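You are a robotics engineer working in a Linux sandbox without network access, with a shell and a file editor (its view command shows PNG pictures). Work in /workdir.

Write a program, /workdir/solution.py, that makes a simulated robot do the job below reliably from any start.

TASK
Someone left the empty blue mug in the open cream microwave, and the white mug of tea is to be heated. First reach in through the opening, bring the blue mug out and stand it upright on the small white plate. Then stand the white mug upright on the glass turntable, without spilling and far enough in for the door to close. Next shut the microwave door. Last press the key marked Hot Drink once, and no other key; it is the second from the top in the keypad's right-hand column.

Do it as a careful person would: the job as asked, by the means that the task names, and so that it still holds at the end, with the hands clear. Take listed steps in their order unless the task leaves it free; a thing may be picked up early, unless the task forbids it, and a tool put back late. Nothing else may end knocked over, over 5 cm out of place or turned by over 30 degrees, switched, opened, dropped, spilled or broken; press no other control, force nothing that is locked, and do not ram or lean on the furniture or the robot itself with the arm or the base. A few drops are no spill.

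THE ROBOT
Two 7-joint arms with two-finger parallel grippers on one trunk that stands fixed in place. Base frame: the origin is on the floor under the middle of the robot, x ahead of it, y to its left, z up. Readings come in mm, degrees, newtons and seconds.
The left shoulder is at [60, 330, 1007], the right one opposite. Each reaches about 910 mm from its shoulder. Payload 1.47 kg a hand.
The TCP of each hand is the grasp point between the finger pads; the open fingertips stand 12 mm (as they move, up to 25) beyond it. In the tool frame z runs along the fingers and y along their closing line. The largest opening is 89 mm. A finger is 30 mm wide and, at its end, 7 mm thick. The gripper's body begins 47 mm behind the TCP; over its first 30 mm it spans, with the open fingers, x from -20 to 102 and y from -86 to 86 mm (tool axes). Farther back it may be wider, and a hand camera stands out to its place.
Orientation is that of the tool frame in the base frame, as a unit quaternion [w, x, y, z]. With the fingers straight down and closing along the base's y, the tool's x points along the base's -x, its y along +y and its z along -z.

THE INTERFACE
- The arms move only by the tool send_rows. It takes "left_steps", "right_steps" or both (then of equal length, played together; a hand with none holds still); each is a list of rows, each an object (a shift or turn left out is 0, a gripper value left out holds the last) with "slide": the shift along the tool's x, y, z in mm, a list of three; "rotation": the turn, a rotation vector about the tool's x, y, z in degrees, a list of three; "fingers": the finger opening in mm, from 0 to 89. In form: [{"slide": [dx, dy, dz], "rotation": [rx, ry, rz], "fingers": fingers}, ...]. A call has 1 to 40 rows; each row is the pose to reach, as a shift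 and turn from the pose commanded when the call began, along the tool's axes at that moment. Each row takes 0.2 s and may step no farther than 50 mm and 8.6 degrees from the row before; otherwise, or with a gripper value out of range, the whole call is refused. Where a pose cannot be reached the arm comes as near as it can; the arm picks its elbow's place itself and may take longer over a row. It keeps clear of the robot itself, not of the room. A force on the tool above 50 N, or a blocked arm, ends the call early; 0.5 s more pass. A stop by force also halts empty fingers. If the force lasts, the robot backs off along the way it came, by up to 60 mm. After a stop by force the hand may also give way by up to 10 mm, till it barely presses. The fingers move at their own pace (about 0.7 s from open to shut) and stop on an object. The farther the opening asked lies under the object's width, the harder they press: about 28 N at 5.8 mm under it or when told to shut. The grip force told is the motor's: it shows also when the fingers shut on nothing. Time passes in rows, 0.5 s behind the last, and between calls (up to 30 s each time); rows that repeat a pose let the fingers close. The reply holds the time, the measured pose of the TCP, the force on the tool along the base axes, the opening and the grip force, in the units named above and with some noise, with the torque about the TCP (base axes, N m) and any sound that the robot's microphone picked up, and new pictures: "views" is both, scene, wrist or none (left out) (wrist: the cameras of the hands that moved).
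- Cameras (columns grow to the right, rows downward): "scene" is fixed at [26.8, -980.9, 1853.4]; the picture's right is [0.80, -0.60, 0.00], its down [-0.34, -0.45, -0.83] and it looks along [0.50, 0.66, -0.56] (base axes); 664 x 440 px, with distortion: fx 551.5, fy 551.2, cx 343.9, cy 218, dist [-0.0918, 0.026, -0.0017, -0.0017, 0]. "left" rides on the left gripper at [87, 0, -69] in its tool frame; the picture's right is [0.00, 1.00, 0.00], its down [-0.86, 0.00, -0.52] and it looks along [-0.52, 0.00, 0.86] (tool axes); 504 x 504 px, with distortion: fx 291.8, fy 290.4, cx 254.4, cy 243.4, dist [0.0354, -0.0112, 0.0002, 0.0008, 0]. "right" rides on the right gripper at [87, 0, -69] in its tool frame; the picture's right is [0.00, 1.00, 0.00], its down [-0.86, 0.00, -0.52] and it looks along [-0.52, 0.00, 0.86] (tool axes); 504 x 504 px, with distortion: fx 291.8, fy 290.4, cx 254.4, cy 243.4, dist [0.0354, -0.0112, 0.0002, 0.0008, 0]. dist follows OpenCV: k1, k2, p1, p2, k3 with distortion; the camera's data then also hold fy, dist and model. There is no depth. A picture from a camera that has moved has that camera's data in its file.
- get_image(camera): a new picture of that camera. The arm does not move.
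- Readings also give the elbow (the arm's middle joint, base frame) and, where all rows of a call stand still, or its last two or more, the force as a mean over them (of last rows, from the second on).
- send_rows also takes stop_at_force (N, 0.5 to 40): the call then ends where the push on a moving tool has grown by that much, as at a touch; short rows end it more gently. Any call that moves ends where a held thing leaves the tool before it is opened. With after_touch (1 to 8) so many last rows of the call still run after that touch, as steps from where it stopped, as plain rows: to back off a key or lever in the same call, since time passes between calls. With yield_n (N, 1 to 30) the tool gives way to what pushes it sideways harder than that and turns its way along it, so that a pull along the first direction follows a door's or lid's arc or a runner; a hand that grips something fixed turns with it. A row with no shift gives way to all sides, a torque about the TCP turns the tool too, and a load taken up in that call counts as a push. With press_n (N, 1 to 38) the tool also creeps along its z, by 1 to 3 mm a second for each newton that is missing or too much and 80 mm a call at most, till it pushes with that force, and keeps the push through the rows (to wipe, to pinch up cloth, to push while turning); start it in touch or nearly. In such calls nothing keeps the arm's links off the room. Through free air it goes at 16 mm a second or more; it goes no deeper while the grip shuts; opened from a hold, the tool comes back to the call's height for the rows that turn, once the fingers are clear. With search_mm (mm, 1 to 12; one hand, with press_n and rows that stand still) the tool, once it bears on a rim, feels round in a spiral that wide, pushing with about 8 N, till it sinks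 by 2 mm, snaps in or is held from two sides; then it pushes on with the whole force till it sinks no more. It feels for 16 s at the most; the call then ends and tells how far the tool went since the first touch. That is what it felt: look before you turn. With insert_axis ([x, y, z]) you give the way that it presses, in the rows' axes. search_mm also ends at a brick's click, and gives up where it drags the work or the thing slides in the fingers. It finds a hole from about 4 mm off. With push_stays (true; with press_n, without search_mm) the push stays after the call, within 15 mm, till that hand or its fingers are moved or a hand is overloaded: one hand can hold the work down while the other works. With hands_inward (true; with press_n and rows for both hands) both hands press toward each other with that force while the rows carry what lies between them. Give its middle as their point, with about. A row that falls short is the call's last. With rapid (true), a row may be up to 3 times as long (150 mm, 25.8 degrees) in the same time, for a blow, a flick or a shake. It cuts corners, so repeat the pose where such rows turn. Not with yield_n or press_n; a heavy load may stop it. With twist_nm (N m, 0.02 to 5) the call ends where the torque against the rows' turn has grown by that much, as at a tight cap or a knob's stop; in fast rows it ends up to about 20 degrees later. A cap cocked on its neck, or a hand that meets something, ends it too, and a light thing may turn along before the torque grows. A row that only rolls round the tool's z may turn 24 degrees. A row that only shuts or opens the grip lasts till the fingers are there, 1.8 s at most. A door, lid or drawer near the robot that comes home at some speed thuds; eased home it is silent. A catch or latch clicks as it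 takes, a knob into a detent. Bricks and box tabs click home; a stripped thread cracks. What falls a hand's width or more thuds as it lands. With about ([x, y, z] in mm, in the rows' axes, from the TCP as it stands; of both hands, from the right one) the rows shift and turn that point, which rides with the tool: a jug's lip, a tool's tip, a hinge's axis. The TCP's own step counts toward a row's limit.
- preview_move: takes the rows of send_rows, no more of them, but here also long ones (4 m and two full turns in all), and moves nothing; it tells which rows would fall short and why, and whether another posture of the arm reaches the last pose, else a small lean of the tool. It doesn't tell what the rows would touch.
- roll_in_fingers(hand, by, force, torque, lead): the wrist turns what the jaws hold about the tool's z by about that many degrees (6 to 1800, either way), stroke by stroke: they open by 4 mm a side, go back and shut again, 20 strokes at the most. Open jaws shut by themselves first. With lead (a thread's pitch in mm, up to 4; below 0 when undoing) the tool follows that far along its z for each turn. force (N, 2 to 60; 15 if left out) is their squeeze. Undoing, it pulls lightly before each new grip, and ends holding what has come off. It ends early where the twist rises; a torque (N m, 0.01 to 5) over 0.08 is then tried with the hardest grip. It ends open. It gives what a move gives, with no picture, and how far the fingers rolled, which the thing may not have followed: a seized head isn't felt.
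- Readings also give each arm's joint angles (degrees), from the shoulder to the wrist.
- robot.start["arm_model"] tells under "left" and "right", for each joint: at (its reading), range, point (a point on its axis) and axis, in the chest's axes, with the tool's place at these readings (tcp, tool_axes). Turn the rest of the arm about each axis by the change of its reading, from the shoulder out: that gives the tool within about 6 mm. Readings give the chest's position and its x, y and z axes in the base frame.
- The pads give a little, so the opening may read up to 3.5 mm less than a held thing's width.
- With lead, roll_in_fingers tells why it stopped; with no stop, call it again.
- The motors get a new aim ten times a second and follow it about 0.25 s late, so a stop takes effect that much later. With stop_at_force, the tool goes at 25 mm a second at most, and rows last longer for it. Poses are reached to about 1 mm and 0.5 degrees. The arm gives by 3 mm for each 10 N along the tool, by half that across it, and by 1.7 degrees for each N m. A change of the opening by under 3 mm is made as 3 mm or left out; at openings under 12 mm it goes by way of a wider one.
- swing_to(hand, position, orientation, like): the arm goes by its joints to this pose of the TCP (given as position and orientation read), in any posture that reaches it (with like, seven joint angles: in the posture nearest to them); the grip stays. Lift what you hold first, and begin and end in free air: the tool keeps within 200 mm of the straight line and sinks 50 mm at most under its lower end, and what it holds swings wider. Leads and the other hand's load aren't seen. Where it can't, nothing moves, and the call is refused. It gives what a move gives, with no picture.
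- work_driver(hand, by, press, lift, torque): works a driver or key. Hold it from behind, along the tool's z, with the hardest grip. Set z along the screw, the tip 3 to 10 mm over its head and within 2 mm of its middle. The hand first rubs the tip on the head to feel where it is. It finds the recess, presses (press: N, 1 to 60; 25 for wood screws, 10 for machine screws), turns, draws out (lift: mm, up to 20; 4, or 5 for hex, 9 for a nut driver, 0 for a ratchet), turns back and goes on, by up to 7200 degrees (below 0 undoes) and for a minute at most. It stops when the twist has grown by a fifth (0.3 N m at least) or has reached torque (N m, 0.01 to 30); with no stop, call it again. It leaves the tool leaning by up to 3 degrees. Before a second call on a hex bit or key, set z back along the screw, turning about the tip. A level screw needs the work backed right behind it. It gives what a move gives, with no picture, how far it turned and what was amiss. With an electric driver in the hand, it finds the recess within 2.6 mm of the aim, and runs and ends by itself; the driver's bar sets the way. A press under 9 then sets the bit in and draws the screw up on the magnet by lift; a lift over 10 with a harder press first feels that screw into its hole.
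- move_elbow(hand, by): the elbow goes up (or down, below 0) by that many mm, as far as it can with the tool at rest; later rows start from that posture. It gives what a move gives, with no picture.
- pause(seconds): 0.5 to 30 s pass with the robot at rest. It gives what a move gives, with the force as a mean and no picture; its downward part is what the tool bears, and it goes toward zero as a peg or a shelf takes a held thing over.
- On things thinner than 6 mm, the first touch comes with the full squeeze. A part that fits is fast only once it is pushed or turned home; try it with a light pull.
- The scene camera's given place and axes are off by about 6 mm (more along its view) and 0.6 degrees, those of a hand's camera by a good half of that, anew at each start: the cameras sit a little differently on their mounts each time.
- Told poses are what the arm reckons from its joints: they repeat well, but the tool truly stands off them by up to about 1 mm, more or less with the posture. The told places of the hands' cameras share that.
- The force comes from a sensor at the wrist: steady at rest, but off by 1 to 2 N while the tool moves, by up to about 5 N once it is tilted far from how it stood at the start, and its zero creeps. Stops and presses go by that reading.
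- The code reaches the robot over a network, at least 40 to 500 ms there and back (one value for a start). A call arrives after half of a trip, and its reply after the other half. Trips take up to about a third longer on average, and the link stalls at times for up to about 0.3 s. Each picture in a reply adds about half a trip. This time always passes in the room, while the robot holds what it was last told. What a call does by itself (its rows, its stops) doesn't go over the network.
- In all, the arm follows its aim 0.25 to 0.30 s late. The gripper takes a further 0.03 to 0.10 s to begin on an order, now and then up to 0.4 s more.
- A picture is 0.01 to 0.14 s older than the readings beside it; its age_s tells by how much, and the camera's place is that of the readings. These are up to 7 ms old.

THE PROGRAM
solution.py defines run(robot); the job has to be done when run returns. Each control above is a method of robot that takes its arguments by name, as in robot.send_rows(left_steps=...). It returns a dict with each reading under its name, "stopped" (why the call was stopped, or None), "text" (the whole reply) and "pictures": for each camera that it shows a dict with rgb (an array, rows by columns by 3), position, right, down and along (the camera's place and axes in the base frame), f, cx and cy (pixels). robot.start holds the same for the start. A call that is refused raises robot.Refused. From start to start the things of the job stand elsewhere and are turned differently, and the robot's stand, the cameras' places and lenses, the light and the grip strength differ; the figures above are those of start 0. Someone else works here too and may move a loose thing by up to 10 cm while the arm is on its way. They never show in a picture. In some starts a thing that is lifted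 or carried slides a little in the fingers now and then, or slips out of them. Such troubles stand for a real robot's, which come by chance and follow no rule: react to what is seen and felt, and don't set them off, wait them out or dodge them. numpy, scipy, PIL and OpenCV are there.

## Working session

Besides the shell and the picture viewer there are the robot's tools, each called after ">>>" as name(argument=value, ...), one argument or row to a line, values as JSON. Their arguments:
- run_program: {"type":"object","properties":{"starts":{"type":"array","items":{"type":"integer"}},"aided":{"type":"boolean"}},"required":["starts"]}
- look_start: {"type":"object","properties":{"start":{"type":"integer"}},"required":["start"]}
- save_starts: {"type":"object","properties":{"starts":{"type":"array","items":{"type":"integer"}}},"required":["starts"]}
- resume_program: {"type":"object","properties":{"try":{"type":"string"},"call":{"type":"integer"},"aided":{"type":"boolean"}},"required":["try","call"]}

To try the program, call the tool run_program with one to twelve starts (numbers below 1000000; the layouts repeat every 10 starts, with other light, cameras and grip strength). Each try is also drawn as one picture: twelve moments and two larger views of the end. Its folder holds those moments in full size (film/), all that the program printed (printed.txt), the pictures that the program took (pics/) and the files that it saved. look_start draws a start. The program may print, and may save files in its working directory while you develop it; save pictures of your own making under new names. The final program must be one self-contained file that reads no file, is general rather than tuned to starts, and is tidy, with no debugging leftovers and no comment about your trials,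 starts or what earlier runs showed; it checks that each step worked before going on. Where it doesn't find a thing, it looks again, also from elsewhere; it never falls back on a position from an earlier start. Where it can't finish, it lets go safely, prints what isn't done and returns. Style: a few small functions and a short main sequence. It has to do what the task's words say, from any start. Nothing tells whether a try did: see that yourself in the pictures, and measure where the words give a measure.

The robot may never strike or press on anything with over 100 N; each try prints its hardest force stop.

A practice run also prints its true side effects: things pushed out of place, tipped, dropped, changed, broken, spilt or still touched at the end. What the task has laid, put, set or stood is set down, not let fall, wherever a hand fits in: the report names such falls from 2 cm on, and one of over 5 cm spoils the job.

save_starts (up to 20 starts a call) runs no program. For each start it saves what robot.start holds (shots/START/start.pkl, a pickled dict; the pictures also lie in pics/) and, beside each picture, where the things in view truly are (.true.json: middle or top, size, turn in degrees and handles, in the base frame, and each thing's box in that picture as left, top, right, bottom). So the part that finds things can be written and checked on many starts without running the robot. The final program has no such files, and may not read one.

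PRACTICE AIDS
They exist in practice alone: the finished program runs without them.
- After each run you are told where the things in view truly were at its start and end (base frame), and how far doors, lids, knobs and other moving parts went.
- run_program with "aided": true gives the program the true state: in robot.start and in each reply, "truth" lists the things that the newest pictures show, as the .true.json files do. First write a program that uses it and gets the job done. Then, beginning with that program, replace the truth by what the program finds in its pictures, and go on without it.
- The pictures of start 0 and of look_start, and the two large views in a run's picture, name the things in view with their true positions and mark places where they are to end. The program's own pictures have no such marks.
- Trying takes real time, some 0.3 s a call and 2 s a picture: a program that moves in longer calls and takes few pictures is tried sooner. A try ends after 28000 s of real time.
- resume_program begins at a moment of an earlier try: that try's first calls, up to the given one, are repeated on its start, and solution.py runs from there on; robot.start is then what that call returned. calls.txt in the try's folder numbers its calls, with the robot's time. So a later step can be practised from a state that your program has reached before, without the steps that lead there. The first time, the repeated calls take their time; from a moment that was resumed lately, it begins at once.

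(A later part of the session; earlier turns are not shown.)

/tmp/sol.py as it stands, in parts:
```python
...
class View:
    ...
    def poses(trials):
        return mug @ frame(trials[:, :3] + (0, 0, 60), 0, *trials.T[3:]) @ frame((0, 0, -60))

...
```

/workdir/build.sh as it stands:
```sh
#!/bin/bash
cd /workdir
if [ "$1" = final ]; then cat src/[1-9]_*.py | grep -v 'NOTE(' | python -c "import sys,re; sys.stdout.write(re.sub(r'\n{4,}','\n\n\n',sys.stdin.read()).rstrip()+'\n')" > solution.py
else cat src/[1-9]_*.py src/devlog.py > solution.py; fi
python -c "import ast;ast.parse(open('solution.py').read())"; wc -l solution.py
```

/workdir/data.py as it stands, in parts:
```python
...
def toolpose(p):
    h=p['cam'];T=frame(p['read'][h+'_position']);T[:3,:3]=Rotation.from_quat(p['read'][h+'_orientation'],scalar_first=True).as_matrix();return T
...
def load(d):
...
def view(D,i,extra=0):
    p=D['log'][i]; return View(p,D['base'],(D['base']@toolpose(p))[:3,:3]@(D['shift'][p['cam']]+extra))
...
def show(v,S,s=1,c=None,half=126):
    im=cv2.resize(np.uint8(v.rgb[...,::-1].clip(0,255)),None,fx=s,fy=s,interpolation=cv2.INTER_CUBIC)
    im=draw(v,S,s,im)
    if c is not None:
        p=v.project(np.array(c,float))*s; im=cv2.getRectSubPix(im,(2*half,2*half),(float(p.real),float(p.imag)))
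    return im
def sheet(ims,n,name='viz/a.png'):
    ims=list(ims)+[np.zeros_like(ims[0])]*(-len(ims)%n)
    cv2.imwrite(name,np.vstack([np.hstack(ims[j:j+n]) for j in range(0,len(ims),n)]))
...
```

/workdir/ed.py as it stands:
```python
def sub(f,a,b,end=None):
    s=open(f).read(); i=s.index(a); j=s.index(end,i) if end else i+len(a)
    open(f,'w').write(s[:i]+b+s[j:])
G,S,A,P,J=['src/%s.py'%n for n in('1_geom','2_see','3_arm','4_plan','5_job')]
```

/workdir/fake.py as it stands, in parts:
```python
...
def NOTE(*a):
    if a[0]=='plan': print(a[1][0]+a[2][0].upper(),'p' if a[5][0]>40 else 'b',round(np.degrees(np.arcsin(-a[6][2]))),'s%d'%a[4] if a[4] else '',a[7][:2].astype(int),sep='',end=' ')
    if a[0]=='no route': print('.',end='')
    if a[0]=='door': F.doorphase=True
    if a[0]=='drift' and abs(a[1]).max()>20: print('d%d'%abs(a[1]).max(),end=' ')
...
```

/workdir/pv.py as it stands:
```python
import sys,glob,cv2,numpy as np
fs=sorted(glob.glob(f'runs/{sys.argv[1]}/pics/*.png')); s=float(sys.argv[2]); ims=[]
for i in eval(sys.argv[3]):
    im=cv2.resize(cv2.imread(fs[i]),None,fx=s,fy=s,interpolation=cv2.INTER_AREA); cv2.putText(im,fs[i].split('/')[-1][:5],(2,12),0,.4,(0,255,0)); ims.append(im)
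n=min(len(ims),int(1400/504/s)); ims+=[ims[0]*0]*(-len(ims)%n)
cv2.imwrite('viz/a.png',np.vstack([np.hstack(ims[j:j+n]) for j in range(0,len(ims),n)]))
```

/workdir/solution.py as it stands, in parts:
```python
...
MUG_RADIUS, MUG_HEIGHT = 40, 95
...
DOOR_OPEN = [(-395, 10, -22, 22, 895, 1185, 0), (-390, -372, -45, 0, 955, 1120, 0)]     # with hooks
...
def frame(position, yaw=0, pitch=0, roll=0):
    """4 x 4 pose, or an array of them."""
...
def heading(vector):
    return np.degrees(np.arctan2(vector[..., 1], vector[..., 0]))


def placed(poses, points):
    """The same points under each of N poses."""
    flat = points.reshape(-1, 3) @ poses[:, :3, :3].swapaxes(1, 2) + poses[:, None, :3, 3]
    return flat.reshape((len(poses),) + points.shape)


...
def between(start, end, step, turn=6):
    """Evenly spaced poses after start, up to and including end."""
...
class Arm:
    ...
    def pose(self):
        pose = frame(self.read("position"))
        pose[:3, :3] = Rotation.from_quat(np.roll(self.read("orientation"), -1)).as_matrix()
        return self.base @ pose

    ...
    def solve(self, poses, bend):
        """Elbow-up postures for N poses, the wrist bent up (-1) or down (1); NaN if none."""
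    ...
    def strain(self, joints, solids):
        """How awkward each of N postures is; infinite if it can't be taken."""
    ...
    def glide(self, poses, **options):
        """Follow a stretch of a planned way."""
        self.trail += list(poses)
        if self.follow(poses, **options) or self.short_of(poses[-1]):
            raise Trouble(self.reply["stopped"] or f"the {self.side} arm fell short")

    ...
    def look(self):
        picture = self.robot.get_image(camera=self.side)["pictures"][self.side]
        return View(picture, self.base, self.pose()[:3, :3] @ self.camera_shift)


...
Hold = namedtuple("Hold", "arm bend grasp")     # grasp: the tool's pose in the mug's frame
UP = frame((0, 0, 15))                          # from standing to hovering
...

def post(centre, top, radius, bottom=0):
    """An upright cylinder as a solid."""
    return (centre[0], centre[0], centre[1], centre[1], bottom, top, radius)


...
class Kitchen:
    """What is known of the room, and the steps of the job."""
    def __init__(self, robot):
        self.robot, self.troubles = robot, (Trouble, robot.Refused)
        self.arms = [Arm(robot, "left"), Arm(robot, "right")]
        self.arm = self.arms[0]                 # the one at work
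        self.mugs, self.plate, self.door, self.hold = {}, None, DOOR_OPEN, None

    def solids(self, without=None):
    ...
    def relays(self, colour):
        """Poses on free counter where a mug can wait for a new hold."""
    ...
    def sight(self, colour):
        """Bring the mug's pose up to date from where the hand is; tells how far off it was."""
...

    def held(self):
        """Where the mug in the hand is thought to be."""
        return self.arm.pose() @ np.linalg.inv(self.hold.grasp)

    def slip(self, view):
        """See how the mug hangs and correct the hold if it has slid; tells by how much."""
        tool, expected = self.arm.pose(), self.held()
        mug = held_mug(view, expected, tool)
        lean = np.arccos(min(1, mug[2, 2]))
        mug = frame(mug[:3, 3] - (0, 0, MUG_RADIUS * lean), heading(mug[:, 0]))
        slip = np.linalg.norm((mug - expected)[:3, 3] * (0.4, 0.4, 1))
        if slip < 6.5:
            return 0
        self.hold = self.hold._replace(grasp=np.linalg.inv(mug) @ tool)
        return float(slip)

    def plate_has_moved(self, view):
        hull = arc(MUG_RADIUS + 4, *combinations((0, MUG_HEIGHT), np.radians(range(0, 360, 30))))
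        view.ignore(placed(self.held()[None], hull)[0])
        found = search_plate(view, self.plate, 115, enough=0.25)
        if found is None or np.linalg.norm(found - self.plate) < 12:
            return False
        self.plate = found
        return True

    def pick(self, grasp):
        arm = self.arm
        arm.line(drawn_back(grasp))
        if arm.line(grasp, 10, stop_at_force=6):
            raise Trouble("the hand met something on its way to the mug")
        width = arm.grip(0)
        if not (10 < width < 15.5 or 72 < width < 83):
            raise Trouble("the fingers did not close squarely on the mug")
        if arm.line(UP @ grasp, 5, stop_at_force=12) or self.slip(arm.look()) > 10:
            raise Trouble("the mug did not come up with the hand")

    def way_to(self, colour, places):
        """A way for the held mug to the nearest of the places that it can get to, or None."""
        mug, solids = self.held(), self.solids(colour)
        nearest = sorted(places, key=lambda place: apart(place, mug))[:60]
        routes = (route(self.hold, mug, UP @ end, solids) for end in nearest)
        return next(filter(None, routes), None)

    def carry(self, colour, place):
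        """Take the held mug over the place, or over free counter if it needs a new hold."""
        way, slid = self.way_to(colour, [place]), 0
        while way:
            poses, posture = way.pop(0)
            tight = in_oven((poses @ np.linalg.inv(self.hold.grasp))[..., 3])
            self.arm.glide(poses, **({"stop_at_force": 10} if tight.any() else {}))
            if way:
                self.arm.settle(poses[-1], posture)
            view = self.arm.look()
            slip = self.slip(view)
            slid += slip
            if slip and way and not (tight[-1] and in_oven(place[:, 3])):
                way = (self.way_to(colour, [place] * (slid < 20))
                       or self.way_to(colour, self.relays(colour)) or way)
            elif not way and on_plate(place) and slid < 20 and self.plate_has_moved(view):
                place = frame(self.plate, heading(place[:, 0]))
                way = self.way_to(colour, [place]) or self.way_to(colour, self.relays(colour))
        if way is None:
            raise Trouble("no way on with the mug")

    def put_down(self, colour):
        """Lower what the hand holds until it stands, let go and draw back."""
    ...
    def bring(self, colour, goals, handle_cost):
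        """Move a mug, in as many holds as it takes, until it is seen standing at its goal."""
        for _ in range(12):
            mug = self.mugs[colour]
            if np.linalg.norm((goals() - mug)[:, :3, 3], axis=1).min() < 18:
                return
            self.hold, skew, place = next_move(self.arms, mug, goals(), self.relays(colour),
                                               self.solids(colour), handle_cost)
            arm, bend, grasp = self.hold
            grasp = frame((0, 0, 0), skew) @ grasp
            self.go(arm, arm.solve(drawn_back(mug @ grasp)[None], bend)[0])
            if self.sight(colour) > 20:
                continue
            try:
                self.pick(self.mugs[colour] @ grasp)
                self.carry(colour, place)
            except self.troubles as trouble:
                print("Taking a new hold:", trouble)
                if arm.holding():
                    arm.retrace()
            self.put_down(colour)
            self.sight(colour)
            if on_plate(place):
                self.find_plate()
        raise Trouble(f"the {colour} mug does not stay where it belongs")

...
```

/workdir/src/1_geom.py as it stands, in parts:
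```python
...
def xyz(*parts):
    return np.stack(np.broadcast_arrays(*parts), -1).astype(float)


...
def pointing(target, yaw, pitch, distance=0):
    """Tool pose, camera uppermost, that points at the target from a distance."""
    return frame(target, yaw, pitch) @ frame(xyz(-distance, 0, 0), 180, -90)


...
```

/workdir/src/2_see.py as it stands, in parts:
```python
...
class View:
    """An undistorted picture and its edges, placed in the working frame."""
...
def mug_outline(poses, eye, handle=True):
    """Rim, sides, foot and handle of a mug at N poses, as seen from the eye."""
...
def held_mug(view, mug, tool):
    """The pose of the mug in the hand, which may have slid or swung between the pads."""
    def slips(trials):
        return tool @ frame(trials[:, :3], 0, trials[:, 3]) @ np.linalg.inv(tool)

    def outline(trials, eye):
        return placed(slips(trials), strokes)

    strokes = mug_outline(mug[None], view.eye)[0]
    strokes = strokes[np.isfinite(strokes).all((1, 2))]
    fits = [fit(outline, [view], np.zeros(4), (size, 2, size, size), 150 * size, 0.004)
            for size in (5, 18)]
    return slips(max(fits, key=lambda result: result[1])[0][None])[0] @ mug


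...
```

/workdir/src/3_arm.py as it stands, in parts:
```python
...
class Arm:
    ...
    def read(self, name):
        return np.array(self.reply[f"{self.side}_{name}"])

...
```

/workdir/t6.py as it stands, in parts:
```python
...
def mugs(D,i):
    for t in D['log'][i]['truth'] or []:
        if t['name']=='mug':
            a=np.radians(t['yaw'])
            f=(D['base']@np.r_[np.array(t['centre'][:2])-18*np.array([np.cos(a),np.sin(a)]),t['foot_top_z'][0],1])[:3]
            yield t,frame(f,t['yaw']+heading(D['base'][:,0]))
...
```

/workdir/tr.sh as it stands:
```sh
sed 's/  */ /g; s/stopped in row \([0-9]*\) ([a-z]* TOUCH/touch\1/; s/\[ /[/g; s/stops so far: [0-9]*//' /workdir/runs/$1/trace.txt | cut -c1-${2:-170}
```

View /workdir/runs/025_start205/film.png

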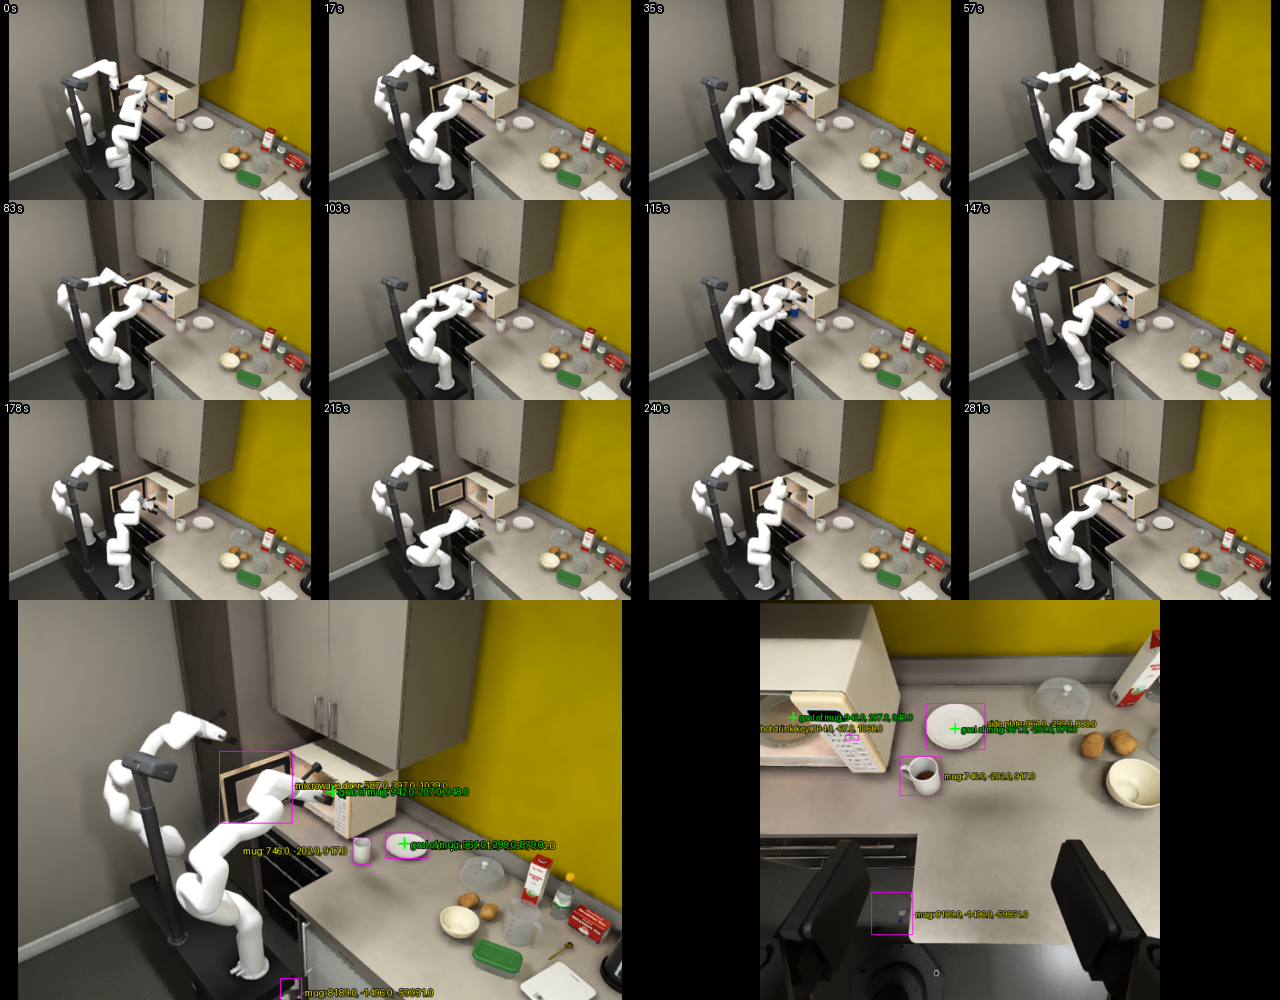

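```bash
cd /workdir; rm -f viz/a.png; python pv.py 025_start205 0.55 "range(20,25)"; for n in 095 097 100 102 107; do python -c "
import json;d=json.load(open('runs/025_start205/pics/${n}_right.json'));print(d.get('position'),d.get('along'))"; done
```

```text
[596.6, -42.4, 1068.4] [0.329, -0.2311, -0.9156]
[595.6, -43.2, 1092.0] [0.3361, -0.2279, -0.9139]
[596.3, -42.3, 1120.8] [0.3295, -0.2299, -0.9158]
[641.1, -70.7, 1135.6] [0.3069, -0.2645, -0.9143]
[594.2, -30.5, 1167.3] [0.3089, -0.2624, -0.9141]
```

View /workdir/viz/a.png

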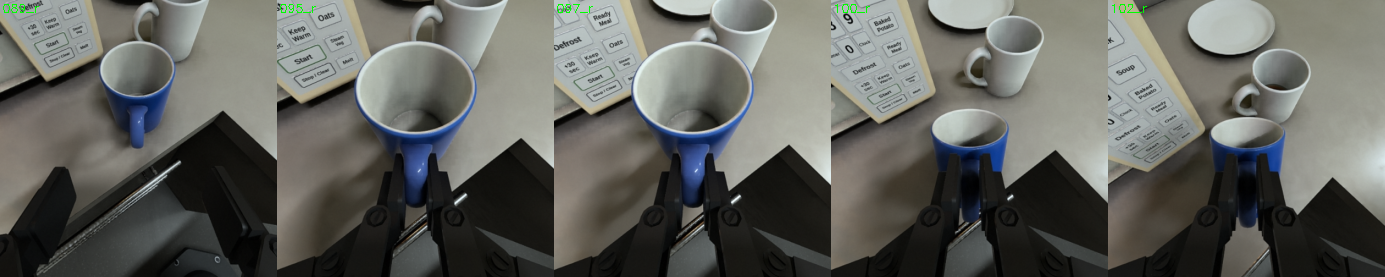

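```bash
cd /workdir; cat > e_tmp.py <<'EOF'
from ed import *
sub(S,'''    fits = [fit(outline, [view], np.zeros(4), (size, 2, size, size), 150 * size, 0.004)
            for size in (5, 18)]
''','''    fits = [fit(outline, [view], np.zeros(4), (slide, 2, slide, swing), 150 * swing, 0.004)
            for slide, swing in ((5, 5), (18, 18), (12, 65))]
''')
EOF
python e_tmp.py; cat > t9.py <<'EOF'
__name__="x"; exec(open("data.py").read()); import json,time
np.set_printoptions(precision=1,suppress=True)
_fit=fit
def fit(*a,**k):
    r=_fit(*a,**k); print(r[0],round(r[1],2),end=' | '); return r
def G(p): return pointing(xyz(72-p/15,0,57.3+.42*p),180,p)
ims=[]
def test(v,tool,p,tag):
    t=time.time(); m=held_mug(v,tool@np.linalg.inv(G(p)),tool); print(tag,'lean',round(np.degrees(np.arccos(m[2,2]))),round(time.time()-t,1))
    S=mug_outline(m[None],v.eye)[0]; ims.append(show(v,S[np.isfinite(S).all((1,2))],1,(m@(20,0,70,1))[:3],110))
for r,I,p in (('021_start107',(17,18),20),('022_start7',eval(sys.argv[1]),20)):
    D=load('runs/'+r); print()
    for i in I: test(view(D,i),D['base']@toolpose(D['log'][i]),p,[t['tilt'] for t in D['log'][i]['truth'] or [] if t['name']=='mug'])
q=D['log'][i]; C=lambda q:np.block([[np.array([q['right'],q['down'],q['along']]).T,np.array(q['position'])[:,None]],[0,0,0,1]]); X=np.linalg.inv(C(q))@toolpose(q)
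for n in ('097','100','102'):
    q=json.load(open(f'runs/025_start205/pics/{n}_right.json')); q['rgb']=cv2.imread(f'runs/025_start205/pics/{n}_right.png')[...,::-1]; q.setdefault('f',q.get('fx'))
    test(View(q,np.eye(4)),C(q)@X,35,n)
sheet(ims,len(ims))
EOF
bash tr.sh 022_start7 100 | grep -B3 "hang.*-5[0-9]\." | head -1; rm -f viz/a.png; python t9.py "(19,)"
```

```text
87 PIC 19 r ('m', 630, 72, 948, 179, 26)
[5.2 3.2 4.5] 0.54 | [-0.8 -0.3  7.1] 0.62 | 
[-2.8 -0.9 -3.3 -7.5] 0.09 | [-10.1   0.1  -0.8 -38.9] 0.32 | [-10.   -0.1  -0.7 -39. ] 0.33 | [] lean 39 1.4
[-4.5 -0.6 -3.7 -2.3] 0.16 | [-5.1 -0.  -2.9 -1.6] 0.16 | [-11.5  -0.5  -0.1 -39.2] 0.35 | [] lean 39 1.3
[ 1.8  3.7 -1.9] 0.54 | [ 0.8  1.5 -1.2] 0.54 | 
[ 5.8 -0.5  4.6  2.6] 0.15 | [-12.9  -0.7   0.7 -25.9] 0.44 | [-12.9  -0.7   0.7 -26. ] 0.44 | [26, 0] lean 26 1.3
[ 3.3 -0.6 -5.9 -0.1] 0.58 | [ 3.2 -0.6 -5.8 -0. ] 0.58 | [ 3.2 -0.6 -6.  -0.1] 0.58 | 097 lean 0 1.3
[-4.5 -1.   0.7 10.3] 0.18 | [-13.9  -0.8   5.1 -33. ] 0.33 | [-13.9  -0.8   4.9 -32.9] 0.33 | 100 lean 33 1.2
[-5.9 -0.4  5.4  2.2] 0.18 | [-5.7 -0.4  5.3  2.2] 0.18 | [-12.2  -0.2   3.3 -39.9] 0.26 | 102 lean 40 1.3
```

View /workdir/viz/a.png

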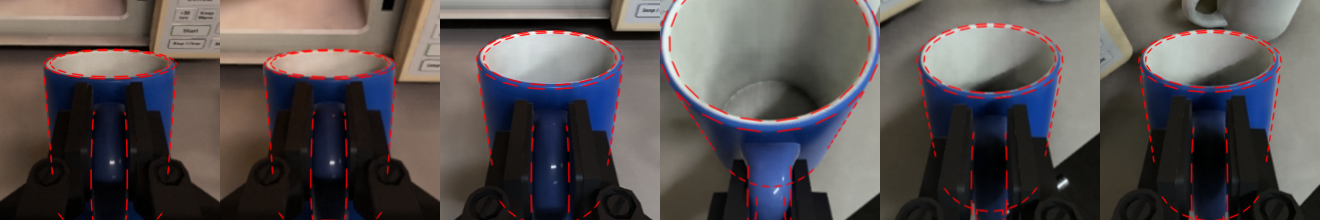

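```bash
cd /workdir; cat > e_tmp.py <<'EOF'
from ed import *
sub(S,'(12, 65))]','(15, 50))]')
sub(G,'def placed(','''def lean(poses):
    return np.degrees(np.arccos(poses[..., 2, 2].clip(max=1)))


def placed(''')
sub(J,'''        self.mugs, self.plate, self.door, self.hold = {}, None, DOOR_OPEN, None
''','''        self.mugs, self.plate, self.door = {}, None, DOOR_OPEN
        self.hold = self.hang = None            # hang: the held mug's pose in the tool frame
''')
sub(J,'''    def held(self):''','''    def held(self):
        """The mug in the hand, taken as upright and as low as its lowest point."""
        return self.arm.pose() @ np.linalg.inv(self.hold.grasp)

    def level(self, colour):
        """Tip the hand, as far as the arm has room, until the mug hangs upright again."""
        arm, solids = self.arm, self.solids(colour)
        tools = arm.pose() @ frame((0, 0, 0), 0, np.arange(-24, 60, 4))
        tools = tools[lean(tools) > 84]
        costs = np.array([lean(tools @ self.hang) + arm.strain(arm.solve(tools, bend), solids)
                          for bend in (-1, 1)])
        option, best = np.unravel_index(costs.argmin(), costs.shape)
        if np.isfinite(costs[option, best]):
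            arm.glide(between(arm.pose(), tools[best], 20, 3))
            arm.trail = [tools[best]]
            self.hold = self.hold._replace(bend=(-1, 1)[option])

    def slip(self, colour, view):
        """See how the mug hangs and correct the hold if it has slid; tells by how much."""
        tool = self.arm.pose()
        mug = held_mug(view, tool @ self.hang, tool)
        slip = np.linalg.norm((upright(mug) - self.held())[:3, 3] * (0.4, 0.4, 1))
        NOTE("hang", (upright(mug) - self.held())[:3, 3], round(lean(mug), 1))
        if slip < 6.5:
            return 0
        self.hang = np.linalg.inv(tool) @ mug
        if lean(mug) > 12:
            self.level(colour)
            tool = self.arm.pose()
        self.hold = self.hold._replace(grasp=np.linalg.inv(upright(tool @ self.hang)) @ tool)
        return float(slip)

''','    def plate_has_moved')
sub(P,'def post(','''def upright(mug):
    """An upright mug that reaches as low as this leaning one."""
    return frame(mug[:3, 3] - (0, 0, MUG_RADIUS * np.radians(lean(mug))), heading(mug[:, 0]))


def post(''')
sub(J,'''    def pick(self, grasp):
        arm = self.arm
''','''    def pick(self, colour, grasp):
        arm, self.hang = self.arm, np.linalg.inv(self.hold.grasp)
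''')
sub(J,'self.slip(arm.look()) > 10','self.slip(colour, arm.look()) > 10')
sub(J,'slip = self.slip(view)','slip = self.slip(colour, view)')
sub(J,'self.pick(self.mugs[colour] @ grasp)','self.pick(colour, self.mugs[colour] @ grasp)')
EOF
python e_tmp.py; rm e_tmp.py; ./build.sh
cat > src/x_level.py <<'EOF'

def _run(robot):
    k=Kitchen(robot); B=np.linalg.inv(frame((784,401,0),-.7))
    for a in k.arms: a.base=B
    a=k.arm=k.arms[1]; tool=a.pose(); p=35 if lean(tool)>118 else 20
    w=(746,-202,77,961,-299) if p==35 else (656,-118,146,931,-291)
    G=pointing(xyz(72-p/15,0,57.3+.42*p),180,p); k.hold=Hold(a,1 if a.read("joint angles")[5]>0 else -1,G); k.hang=np.linalg.inv(G)
    k.mugs={'white':B@frame((*w[:2],870),w[2])@frame((-18,0,0)),'blue':k.held()}; k.plate=np.r_[(B@(*w[3:],879,1))[:2],879]
    a.trail=[tool]
    k.slip('blue',a.look()); k.slip('blue',a.look())
    way=k.way_to('blue',k.relays('blue')); place=np.linalg.inv(UP)@way[-1][0][-1]@np.linalg.inv(k.hold.grasp); NOTE('relay',place[:3,3],heading(place[:,0]))
    k.carry('blue',place); k.put_down('blue'); k.sight('blue'); print(k.mugs['blue'][:3,3])
EOF
cat src/x_level.py >> solution.py
```

```text
1047 solution.py
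```

>>> resume_program(
  try="025_start205",
  call=78,
  aided=true,
)

```text
start 205: the program ran to its end; ended at 185 s after 10 calls; force stops 0; side effects: none; picture: runs/026_start205/film.png
truly, at the start (base frame, mm): mug middle [863.0, 194.0, 996.0], turned -160.0 degrees; side plate middle [961.0, -299.0, 880.0], turned 107.0 degrees; mug middle [746.0, -202.0, 917.0], turned 77.0 degrees; microwave door middle [587.0, 397.0, 1039.0], turned to 90.0 degrees (shut 0.0, open 100.0); hot drink key middle [764.0, -67.0, 1068.0], slid to -0.0 (shut 0.0, open 1.0); reheat key middle [764.0, -67.0, 1094.0], slid to -0.0 (shut 0.0, open 1.0); power level key middle [765.0, -30.0, 1096.0], slid to -0.0 (shut 0.0, open 1.0)
truly, at the end (base frame, mm): mug middle [648.0, -79.0, 917.0], turned 138.0 degrees; side plate middle [961.0, -299.0, 880.0], turned 107.0 degrees; mug middle [746.0, -202.0, 917.0], turned 77.0 degrees; microwave door middle [587.0, 397.0, 1039.0], turned to 90.0 degrees (shut 0.0, open 100.0); hot drink key middle [764.0, -67.0, 1068.0], slid to -0.0 (shut 0.0, open 1.0); add thirty seconds key middle [765.0, -20.0, 972.0], slid to -0.0 (shut 0.0, open 1.0); defrost key middle [765.0, -30.0, 992.0], slid to -0.0 (shut 0.0, open 1.0); timer key middle [765.0, -16.0, 1014.0], slid to -0.0 (shut 0.0, open 1.0); keep warm key middle [764.0, -41.0, 972.0], slid to -0.0 (shut 0.0, open 1.0); zero key middle [765.0, -30.0, 1014.0], slid to -0.0 (shut 0.0, open 1.0); start key middle [765.0, -30.0, 951.0], slid to -0.0 (shut 0.0, open 1.0); clock key middle [764.0, -44.0, 1014.0], slid to -0.0 (shut 0.0, open 1.0); seven key middle [765.0, -16.0, 1035.0], slid to -0.0 (shut 0.0, open 1.0); eight key middle [765.0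, -30.0, 1035.0], slid to -0.0 (shut 0.0, open 1.0); oats key middle [764.0, -67.0, 977.0], slid to -0.0 (shut 0.0, open 1.0); ready meal key middle [764.0, -67.0, 1000.0], slid to -0.0 (shut 0.0, open 1.0)
truly, parts that move: microwave door turns from 0 (shut) to 100 (open) degrees: 90 at the start, 90 to 90 on the way, 90 at the end; hot drink key slides from 0 (shut) to 1 (open) mm: -0 at the start, -0 to -0 on the way, -0 at the end; reheat key slides from 0 (shut) to 1 (open) mm: -0 at the start, -0 to -0 on the way, -0 at the end; power level key slides from 0 (shut) to 1 (open) mm: -0 at the start, -0 to -0 on the way, -0 at the end; three key slides from 0 (shut) to 1 (open) mm: -0 at the start, -0 to -0 on the way, -0 at the end; two key slides from 0 (shut) to 1 (open) mm: -0 at the start, -0 to -0 on the way, -0 at the end; soup key slides from 0 (shut) to 1 (open) mm: -0 at the start, -0 to -0 on the way, -0 at the end; one key slides from 0 (shut) to 1 (open) mm: -0 at the start, -0 to -0 on the way, -0 at the end
[-119.1 -488.6  870. ]
```

```bash
cd /workdir; r=$(ls -t runs | head -1); echo $r; bash tr.sh $r 140 | grep -v "fit held" | head -24
```

```text
026_start205
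1 PIC 0 r ('m', 627, -64, 937, 146, 33) ('s', 961, -299, 880, 107, 0) ('m', 746, -202, 917, 77, 0)
 # hang [-44.6 32.5 -63.5] 33.3
2 send_ r 173.0 [602 -47 1009] [55 27 -6 105 -89 82 132] F [0.2 -2.5 -2. ] w 14.0 28.5 
3 PIC 1 r ('m', 637, -71, 945, 145, 32)
 # hang [-37.3 24.5 -40.9] 31.9
4 send_ r 176.1 [602 -46 1008] [57 31 -7 105 -94 88 136] F [0. -2.1 -2.5] w 14.0 27.5 
 # relay [-119.1 -489. 870. ] 140.0
5 send_ r 177.9 [627 -61 1004] [55 37 -8 96 -90 90 133] F [0.1 -2.5 -2.4] w 14.0 28.2 
6 PIC 2 r ('m', 664, -93, 946, 139, 25)
 # hang [-1.9 1.5 -2.3] 25.1
7 send_ r 181.4 [627 -61 992] [55 38 -8 96 -90 90 135] F [0.2 -2.7 -1.6] w 14.0 27.7 touch7; the commanded pose now lies on the row's line, 
8 send_ r 182.9 [627 -61 992] [55 38 -8 96 -90 90 134] F [0.1 -2.7 0.7] w 88.4 0.1 
9 send_ r 184.8 [570 -12 985] [61 40 -5 95 -86 97 134] F [0.3 -2.9 0.8] w 88.4 0.0 
10 PIC 3 r ('m', 648, -79, 917, 138, 0)
 # fit refine_mug [-119.1 -488.6 873.1 139.1] 0.7
```

```bash
cd /workdir && wc -l src/*.py && cat src/5_job.py && cat src/x_level.py
```

```text
  123 src/1_geom.py
  199 src/2_see.py
  189 src/3_arm.py
  160 src/4_plan.py
  339 src/5_job.py
   31 src/collect.py
   37 src/devlog.py
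    6 src/x_key.py
   12 src/x_level.py
   13 src/x_pinch.py
   12 src/x_swing.py
 1121 total


# ---------------------------------------------------------------- the job

OVEN_SPOTS = [(130, -192, 0)]                   # where to look for things, the likeliest first
COUNTER_SPOTS = [(-130, -610, 0), (160, -730, 0), (-200, -780, 0), (-110, -400, 0), (-110, -200, 0)]


class Kitchen:
    """What is known of the room, and the steps of the job."""

    def __init__(self, robot):
        self.robot, self.troubles = robot, (Trouble, robot.Refused)
        self.arms = [Arm(robot, "left"), Arm(robot, "right")]
        self.arm = self.arms[0]                 # the one at work
        self.mugs, self.plate, self.door = {}, None, DOOR_OPEN
        self.hold = self.hang = None            # hang: the held mug's pose in the tool frame

    def solids(self, without=None):
        solids = FURNITURE + self.door * (without != "door")
        if self.plate is not None:
            solids.append(post(self.plate, COUNTER + PLATE_RIM, PLATE_RADIUS))
        for colour, mug in self.mugs.items():
            if colour != without:
                top = mug[2, 3] + MUG_HEIGHT
                solids += [post(mug[:, 3], top, MUG_RADIUS), post(mug @ (60, 0, 0, 1), top, 18)]
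        return solids

    def ground(self, point):
        """The spot under the point where a mug would stand."""
        if in_oven(point) and point[0] > 20:
            return np.r_[point[:2], TURNTABLE]
        dished = self.plate is not None and np.hypot(*(point - self.plate)[:2]) < PLATE_RADIUS
        return np.r_[point[:2], COUNTER + PLATE_WELL * dished]

    def go(self, arm, joints):
        """Swing an arm to a posture, with the other one parked out of its way."""
        if arm is not self.arm:
            self.go(self.arm, READY)
            self.arm = arm
        other = self.arms[arm is self.arms[0]]
        parked = np.linspace(other.shoulder(), other.pose()[:3, 3], 4)
        arm.swing(joints, self.solids() + [post(point, 1700, 100, 1300) for point in parked])

    def inspect(self, target, yaws, pitches, distances):
        """A view of the target from whichever of these directions and distances is handiest."""
        poses = pointing(target, *combinations(yaws, pitches, distances))
        options = [(arm, arm.solve(poses, bend)) for arm in self.arms for bend in (-1, 1)]
        strain = np.array([arm.strain(joints, self.solids()) + (arm is not self.arm)
                           for arm, joints in options])
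        if np.isinf(strain).all():
            raise Trouble("no place to look from")
        option, best = np.unravel_index(strain.argmin(), strain.shape)
        self.go(options[option][0], options[option][1][best])
        return self.arm.look()

    def views(self, spots):
        """Each spot with a view of it, then with a second one from elsewhere."""
        for spot in map(self.ground, np.array(spots, float)):
            if in_oven(spot):
                aims = [(yaws, (8, 15, 22), (160, 190, 220)) for yaws in ((8, 20), (-15, -8))]
            else:
                aims = [(range(-80, 81, 20), dips, (190, 240)) for dips in ((35, 45), (25, 60))]
            for aim in aims:
                yield self.inspect(spot + (0, 0, 60), *aim), spot

    def wake(self):
        """Raise both hands, and true up each camera by how it shows its own fingers."""
        for arm in self.arms[::-1]:
            raised = arm.pose()
            raised[2, 3] = max(raised[2, 3], 1235)
            arm.line(raised, 40)
            arm.swing(READY, UNSEEN)
            arm.camera_shift = -fit(lambda shifts, eye: placed(arm.pose() @ frame(shifts), FINGERS),
                                    [arm.look()], np.zeros(3), (10, 10, 10))[0]

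    def find_oven(self):
        for pan in (0, 35, -35, 60, 15):
            for arm in self.arms:
                arm.base = np.eye(4)
            if pan:
                self.arm.swing(np.r_[pan * self.arm.axes[0, 2], READY[1:]], UNSEEN)
            base = search_oven(self.arm.look())
            if base is None:
                continue
            for arm in self.arms:
                arm.base = base
            middle = np.array([0, -250, 1060])
            view = self.inspect(middle, (-20, -10, 0), (30, 35), (270, 300))
            found, score = fit(rigid(OVEN - middle), [view], np.r_[middle, 0], (25, 25, 3, 5))
            if score > 0.55:
                error = frame(np.r_[found[:2], middle[2]], found[3]) @ frame(-middle)
                for arm in self.arms:
                    arm.base = np.linalg.inv(error) @ base
                return
            self.arm.swing(READY, self.solids())
        raise Trouble("the microwave is not to be seen")

    def find_plate(self):
        known = [] if self.plate is None else [self.plate]
        for view, spot in self.views(known + COUNTER_SPOTS[1:] + COUNTER_SPOTS[:1]):
            found = search_plate(view, spot, 330)
            if found is not None:
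                self.plate = found
                return
        raise Trouble("the plate is not to be seen")

    def find_mug(self, colour, spots):
        known = [self.mugs[colour][:3, 3]] if colour in self.mugs else []
        others = [mug[:3, 3] for name, mug in self.mugs.items() if name != colour]
        for view, spot in self.views(known + spots):
            found = search_mug(view, colour, spot, 130 if in_oven(spot) else 260)
            if found is None or any(np.linalg.norm(found[:3, 3] - other) < 50 for other in others):
                continue
            if not in_oven(spot) and np.linalg.norm(found[:3, 3] - spot) > 70:
                self.mugs[colour] = found
                view = next(self.views([found[:3, 3]]))[0]
            found = search_mug(view, colour, self.ground(found[:3, 3]), 30)
            if found is not None:
                self.mugs[colour] = found
                return
        raise Trouble(f"the {colour} mug is not to be seen standing upright")

    def relays(self, colour):
        """Poses on free counter where a mug can wait for a new hold."""
        spots = np.vstack([xyz(*combinations((-115,), range(-250, -850, -80)), COUNTER),
                           xyz(10, (-620, -720, -820), COUNTER),
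                           np.r_[self.mugs[colour][:2, 3], COUNTER]])
        standing = [solid for solid in self.solids(colour) if solid[5] > COUNTER]
        spots = spots[clearance(spots[:, None], MUG_RADIUS, standing) > 42]
        return frame(spots[:, None], np.arange(0, 360, 20)).reshape(-1, 4, 4)

    def sight(self, colour):
        """Bring the mug's pose up to date from where the hand is; tells how far off it was."""
        view, expected = self.arm.look(), self.mugs[colour]
        mug = refine_mug(view, expected, 25 if by_handle(self.hold.grasp) else 0.01)
        if mug is None:
            self.find_mug(colour, COUNTER_SPOTS + OVEN_SPOTS)
            return np.inf
        self.mugs[colour] = mug
        return np.linalg.norm((mug - expected) @ (50, 0, 0, 1))

    def held(self):
        """The mug in the hand, taken as upright and as low as its lowest point."""
        return self.arm.pose() @ np.linalg.inv(self.hold.grasp)

    def level(self, colour):
        """Tip the hand, as far as the arm has room, until the mug hangs upright again."""
        arm, solids = self.arm, self.solids(colour)
        tools = arm.pose() @ frame((0, 0, 0), 0, np.arange(-24, 60, 4))
        tools = tools[lean(tools) > 84]
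        costs = np.array([lean(tools @ self.hang) + arm.strain(arm.solve(tools, bend), solids)
                          for bend in (-1, 1)])
        option, best = np.unravel_index(costs.argmin(), costs.shape)
        if np.isfinite(costs[option, best]):
            arm.glide(between(arm.pose(), tools[best], 20, 3))
            arm.trail = [tools[best]]
            self.hold = self.hold._replace(bend=(-1, 1)[option])

    def slip(self, colour, view):
        """See how the mug hangs and correct the hold if it has slid; tells by how much."""
        tool = self.arm.pose()
        mug = held_mug(view, tool @ self.hang, tool)
        slip = np.linalg.norm((upright(mug) - self.held())[:3, 3] * (0.4, 0.4, 1))
        NOTE("hang", (upright(mug) - self.held())[:3, 3], round(lean(mug), 1))
        if slip < 6.5:
            return 0
        self.hang = np.linalg.inv(tool) @ mug
        if lean(mug) > 12:
            self.level(colour)
            tool = self.arm.pose()
        self.hold = self.hold._replace(grasp=np.linalg.inv(upright(tool @ self.hang)) @ tool)
        return float(slip)

    def plate_has_moved(self, view):
        hull = arc(MUG_RADIUS + 4, *combinations((0, MUG_HEIGHT), np.radians(range(0, 360, 30))))
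        view.ignore(placed(self.held()[None], hull)[0])
        found = search_plate(view, self.plate, 115, enough=0.25)
        if found is None or np.linalg.norm(found - self.plate) < 12:
            return False
        self.plate = found
        return True

    def pick(self, colour, grasp):
        arm, self.hang = self.arm, np.linalg.inv(self.hold.grasp)
        arm.line(drawn_back(grasp))
        if arm.line(grasp, 10, stop_at_force=6):
            raise Trouble("the hand met something on its way to the mug")
        width = arm.grip(0)
        if not (10 < width < 15.5 or 72 < width < 83):
            raise Trouble("the fingers did not close squarely on the mug")
        if arm.line(UP @ grasp, 5, stop_at_force=12) or self.slip(colour, arm.look()) > 10:
            raise Trouble("the mug did not come up with the hand")

    def way_to(self, colour, places):
        """A way for the held mug to the nearest of the places that it can get to, or None."""
        mug, solids = self.held(), self.solids(colour)
        nearest = sorted(places, key=lambda place: apart(place, mug))[:60]
        routes = (route(self.hold, mug, UP @ end, solids) for end in nearest)
        return next(filter(None, routes), None)

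    def carry(self, colour, place):
        """Take the held mug over the place, or over free counter if it needs a new hold."""
        way, slid = self.way_to(colour, [place]), 0
        while way:
            poses, posture = way.pop(0)
            tight = in_oven((poses @ np.linalg.inv(self.hold.grasp))[..., 3])
            self.arm.glide(poses, **({"stop_at_force": 10} if tight.any() else {}))
            if way:
                self.arm.settle(poses[-1], posture)
            view = self.arm.look()
            slip = self.slip(colour, view)
            slid += slip
            if slip and way and not (tight[-1] and in_oven(place[:, 3])):
                way = (self.way_to(colour, [place] * (slid < 20))
                       or self.way_to(colour, self.relays(colour)) or way)
            elif not way and on_plate(place) and slid < 20 and self.plate_has_moved(view):
                place = frame(self.plate, heading(place[:, 0]))
                way = self.way_to(colour, [place]) or self.way_to(colour, self.relays(colour))
        if way is None:
            raise Trouble("no way on with the mug")

    def put_down(self, colour):
        """Lower what the hand holds until it stands, let go and draw back."""
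        arm, mug = self.arm, self.held()
        if arm.holding():
            below = frame((0, 0, COUNTER - mug[2, 3] - 50)) @ arm.pose()
            arm.line(below, 3, stop_at_force=5)
        if arm.trail:
            self.mugs[colour] = frame(self.ground(mug[:3, 3]), heading(mug[:, 0]))
        arm.grip(OPEN)
        arm.line(drawn_back(arm.pose()), 15)

    def bring(self, colour, goals, handle_cost):
        """Move a mug, in as many holds as it takes, until it is seen standing at its goal."""
        for _ in range(12):
            mug = self.mugs[colour]
            if np.linalg.norm((goals() - mug)[:, :3, 3], axis=1).min() < 18:
                return
            self.hold, skew, place = next_move(self.arms, mug, goals(), self.relays(colour),
                                               self.solids(colour), handle_cost)
            arm, bend, grasp = self.hold
            NOTE("plan", colour, arm.side, bend, skew, grasp[:3, 3], grasp[:3, 2], place[:3, 3], heading(place[:, 0]))
            grasp = frame((0, 0, 0), skew) @ grasp
            self.go(arm, arm.solve(drawn_back(mug @ grasp)[None], bend)[0])
            if self.sight(colour) > 20:
                continue
            try:
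                self.pick(colour, self.mugs[colour] @ grasp)
                self.carry(colour, place)
            except self.troubles as trouble:
                print("Taking a new hold:", trouble)
                if arm.holding():
                    arm.retrace()
            self.put_down(colour)
            self.sight(colour)
            if on_plate(place):
                self.find_plate()
        raise Trouble(f"the {colour} mug does not stay where it belongs")

    def survey(self):
        self.wake()
        self.find_oven()
        self.find_mug("blue", OVEN_SPOTS)
        self.find_mug("white", COUNTER_SPOTS)
        self.find_plate()

    def blue_to_plate(self):
        self.bring("blue", lambda: frame(self.plate, np.arange(0, 360, 10)), handle_cost=1.5)

    def white_to_turntable(self):
        aside, yaw = combinations((0, -25), range(0, 360, 10))
        self.bring("white", lambda: frame(xyz(125, aside - 192, TURNTABLE), yaw), handle_cost=8)

    def shut_door(self):
        """Sweep the door round with shut fingers, then ease it home until the latch clicks."""
        arm = self.arms[0]
        poses, postures = door_sweep(arm, self.solids("door"))
        self.go(arm, arm.solve(frame((0, 0, 70)) @ poses[:1], 1)[0])
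        NOTE("door")
        arm.grip(0)
        if arm.line(poses[0], stop_at_force=8):
            raise Trouble("the fingers did not get behind the door")
        arm.clicks = 0
        for stretch, posture in stretches(poses, postures):
            arm.glide(stretch, stop_at_force=15)
            arm.settle(stretch[-1], posture)
        self.door = DOOR_SHUT
        for force in (16, 30):
            arm.line(frame((66, 0, 0)) @ poses[-1], 2, stop_at_force=force)
            home = (arm.pose() @ NAIL)[0] > KEY[0] - 6
            arm.line(frame((-25, 0, 0)) @ poses[-1])
            if home and arm.clicks:
                arm.grip(OPEN)
                return
        raise Trouble("the door did not latch")

    def press_key(self):
        """Touch Hot Drink with the edge of the shut fingertips; again only if it did not answer."""
        for distance in (90, 120, 70):
            view, arm = self.inspect(KEY, (-8, 0, 8), (18, 25), (distance,)), self.arm
            shift, score = fit(rigid(KEYPAD), [view], np.zeros(4), (3, 10, 10, 0))
            if score < 0.35:
                continue
            arm.grip(0)
            away, arm.clicks = arm.pose(), 0
            touch = frame(KEY + shift[:3] - away[:3] @ NAIL) @ away
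            before, beyond = frame((-14, 0, 0)) @ touch, frame((10, 0, 0)) @ touch
            arm.line(before)
            arm.follow(np.vstack([between(arm.pose(), beyond, 1), [before]]),
                       stop_at_force=5, after_touch=1)
            arm.line(away)
            NOTE("lit", display_lit(view), display_lit(arm.look()))
            if display_lit(arm.look()) or arm.clicks:
                return
        raise Trouble("the key did not answer")

    def withdraw(self):
        try:
            self.go(self.arm, READY)
        except self.troubles as trouble:
            print("The hand stays where it is:", trouble)


def run(robot):
    kitchen = Kitchen(robot)
    steps = [("find the microwave, the mugs and the plate", kitchen.survey),
             ("stand the blue mug on the plate", kitchen.blue_to_plate),
             ("stand the white mug on the turntable", kitchen.white_to_turntable),
             ("shut the door", kitchen.shut_door),
             ("press Hot Drink", kitchen.press_key)]
    for done, (_, step) in enumerate(steps):
        try:
            step()
        except kitchen.troubles as trouble:
            print(f"Stopped: {trouble}. Not done:", "; ".join(name for name, _ in steps[done:]))
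            break
    if kitchen.mugs:
        kitchen.withdraw()

def _run(robot):
    k=Kitchen(robot); B=np.linalg.inv(frame((784,401,0),-.7))
    for a in k.arms: a.base=B
    a=k.arm=k.arms[1]; tool=a.pose(); p=35 if lean(tool)>118 else 20
    w=(746,-202,77,961,-299) if p==35 else (656,-118,146,931,-291)
    G=pointing(xyz(72-p/15,0,57.3+.42*p),180,p); k.hold=Hold(a,1 if a.read("joint angles")[5]>0 else -1,G); k.hang=np.linalg.inv(G)
    k.mugs={'white':B@frame((*w[:2],870),w[2])@frame((-18,0,0)),'blue':k.held()}; k.plate=np.r_[(B@(*w[3:],879,1))[:2],879]
    a.trail=[tool]
    k.slip('blue',a.look()); k.slip('blue',a.look())
    way=k.way_to('blue',k.relays('blue')); place=np.linalg.inv(UP)@way[-1][0][-1]@np.linalg.inv(k.hold.grasp); NOTE('relay',place[:3,3],heading(place[:,0]))
    k.carry('blue',place); k.put_down('blue'); k.sight('blue'); print(k.mugs['blue'][:3,3])
```

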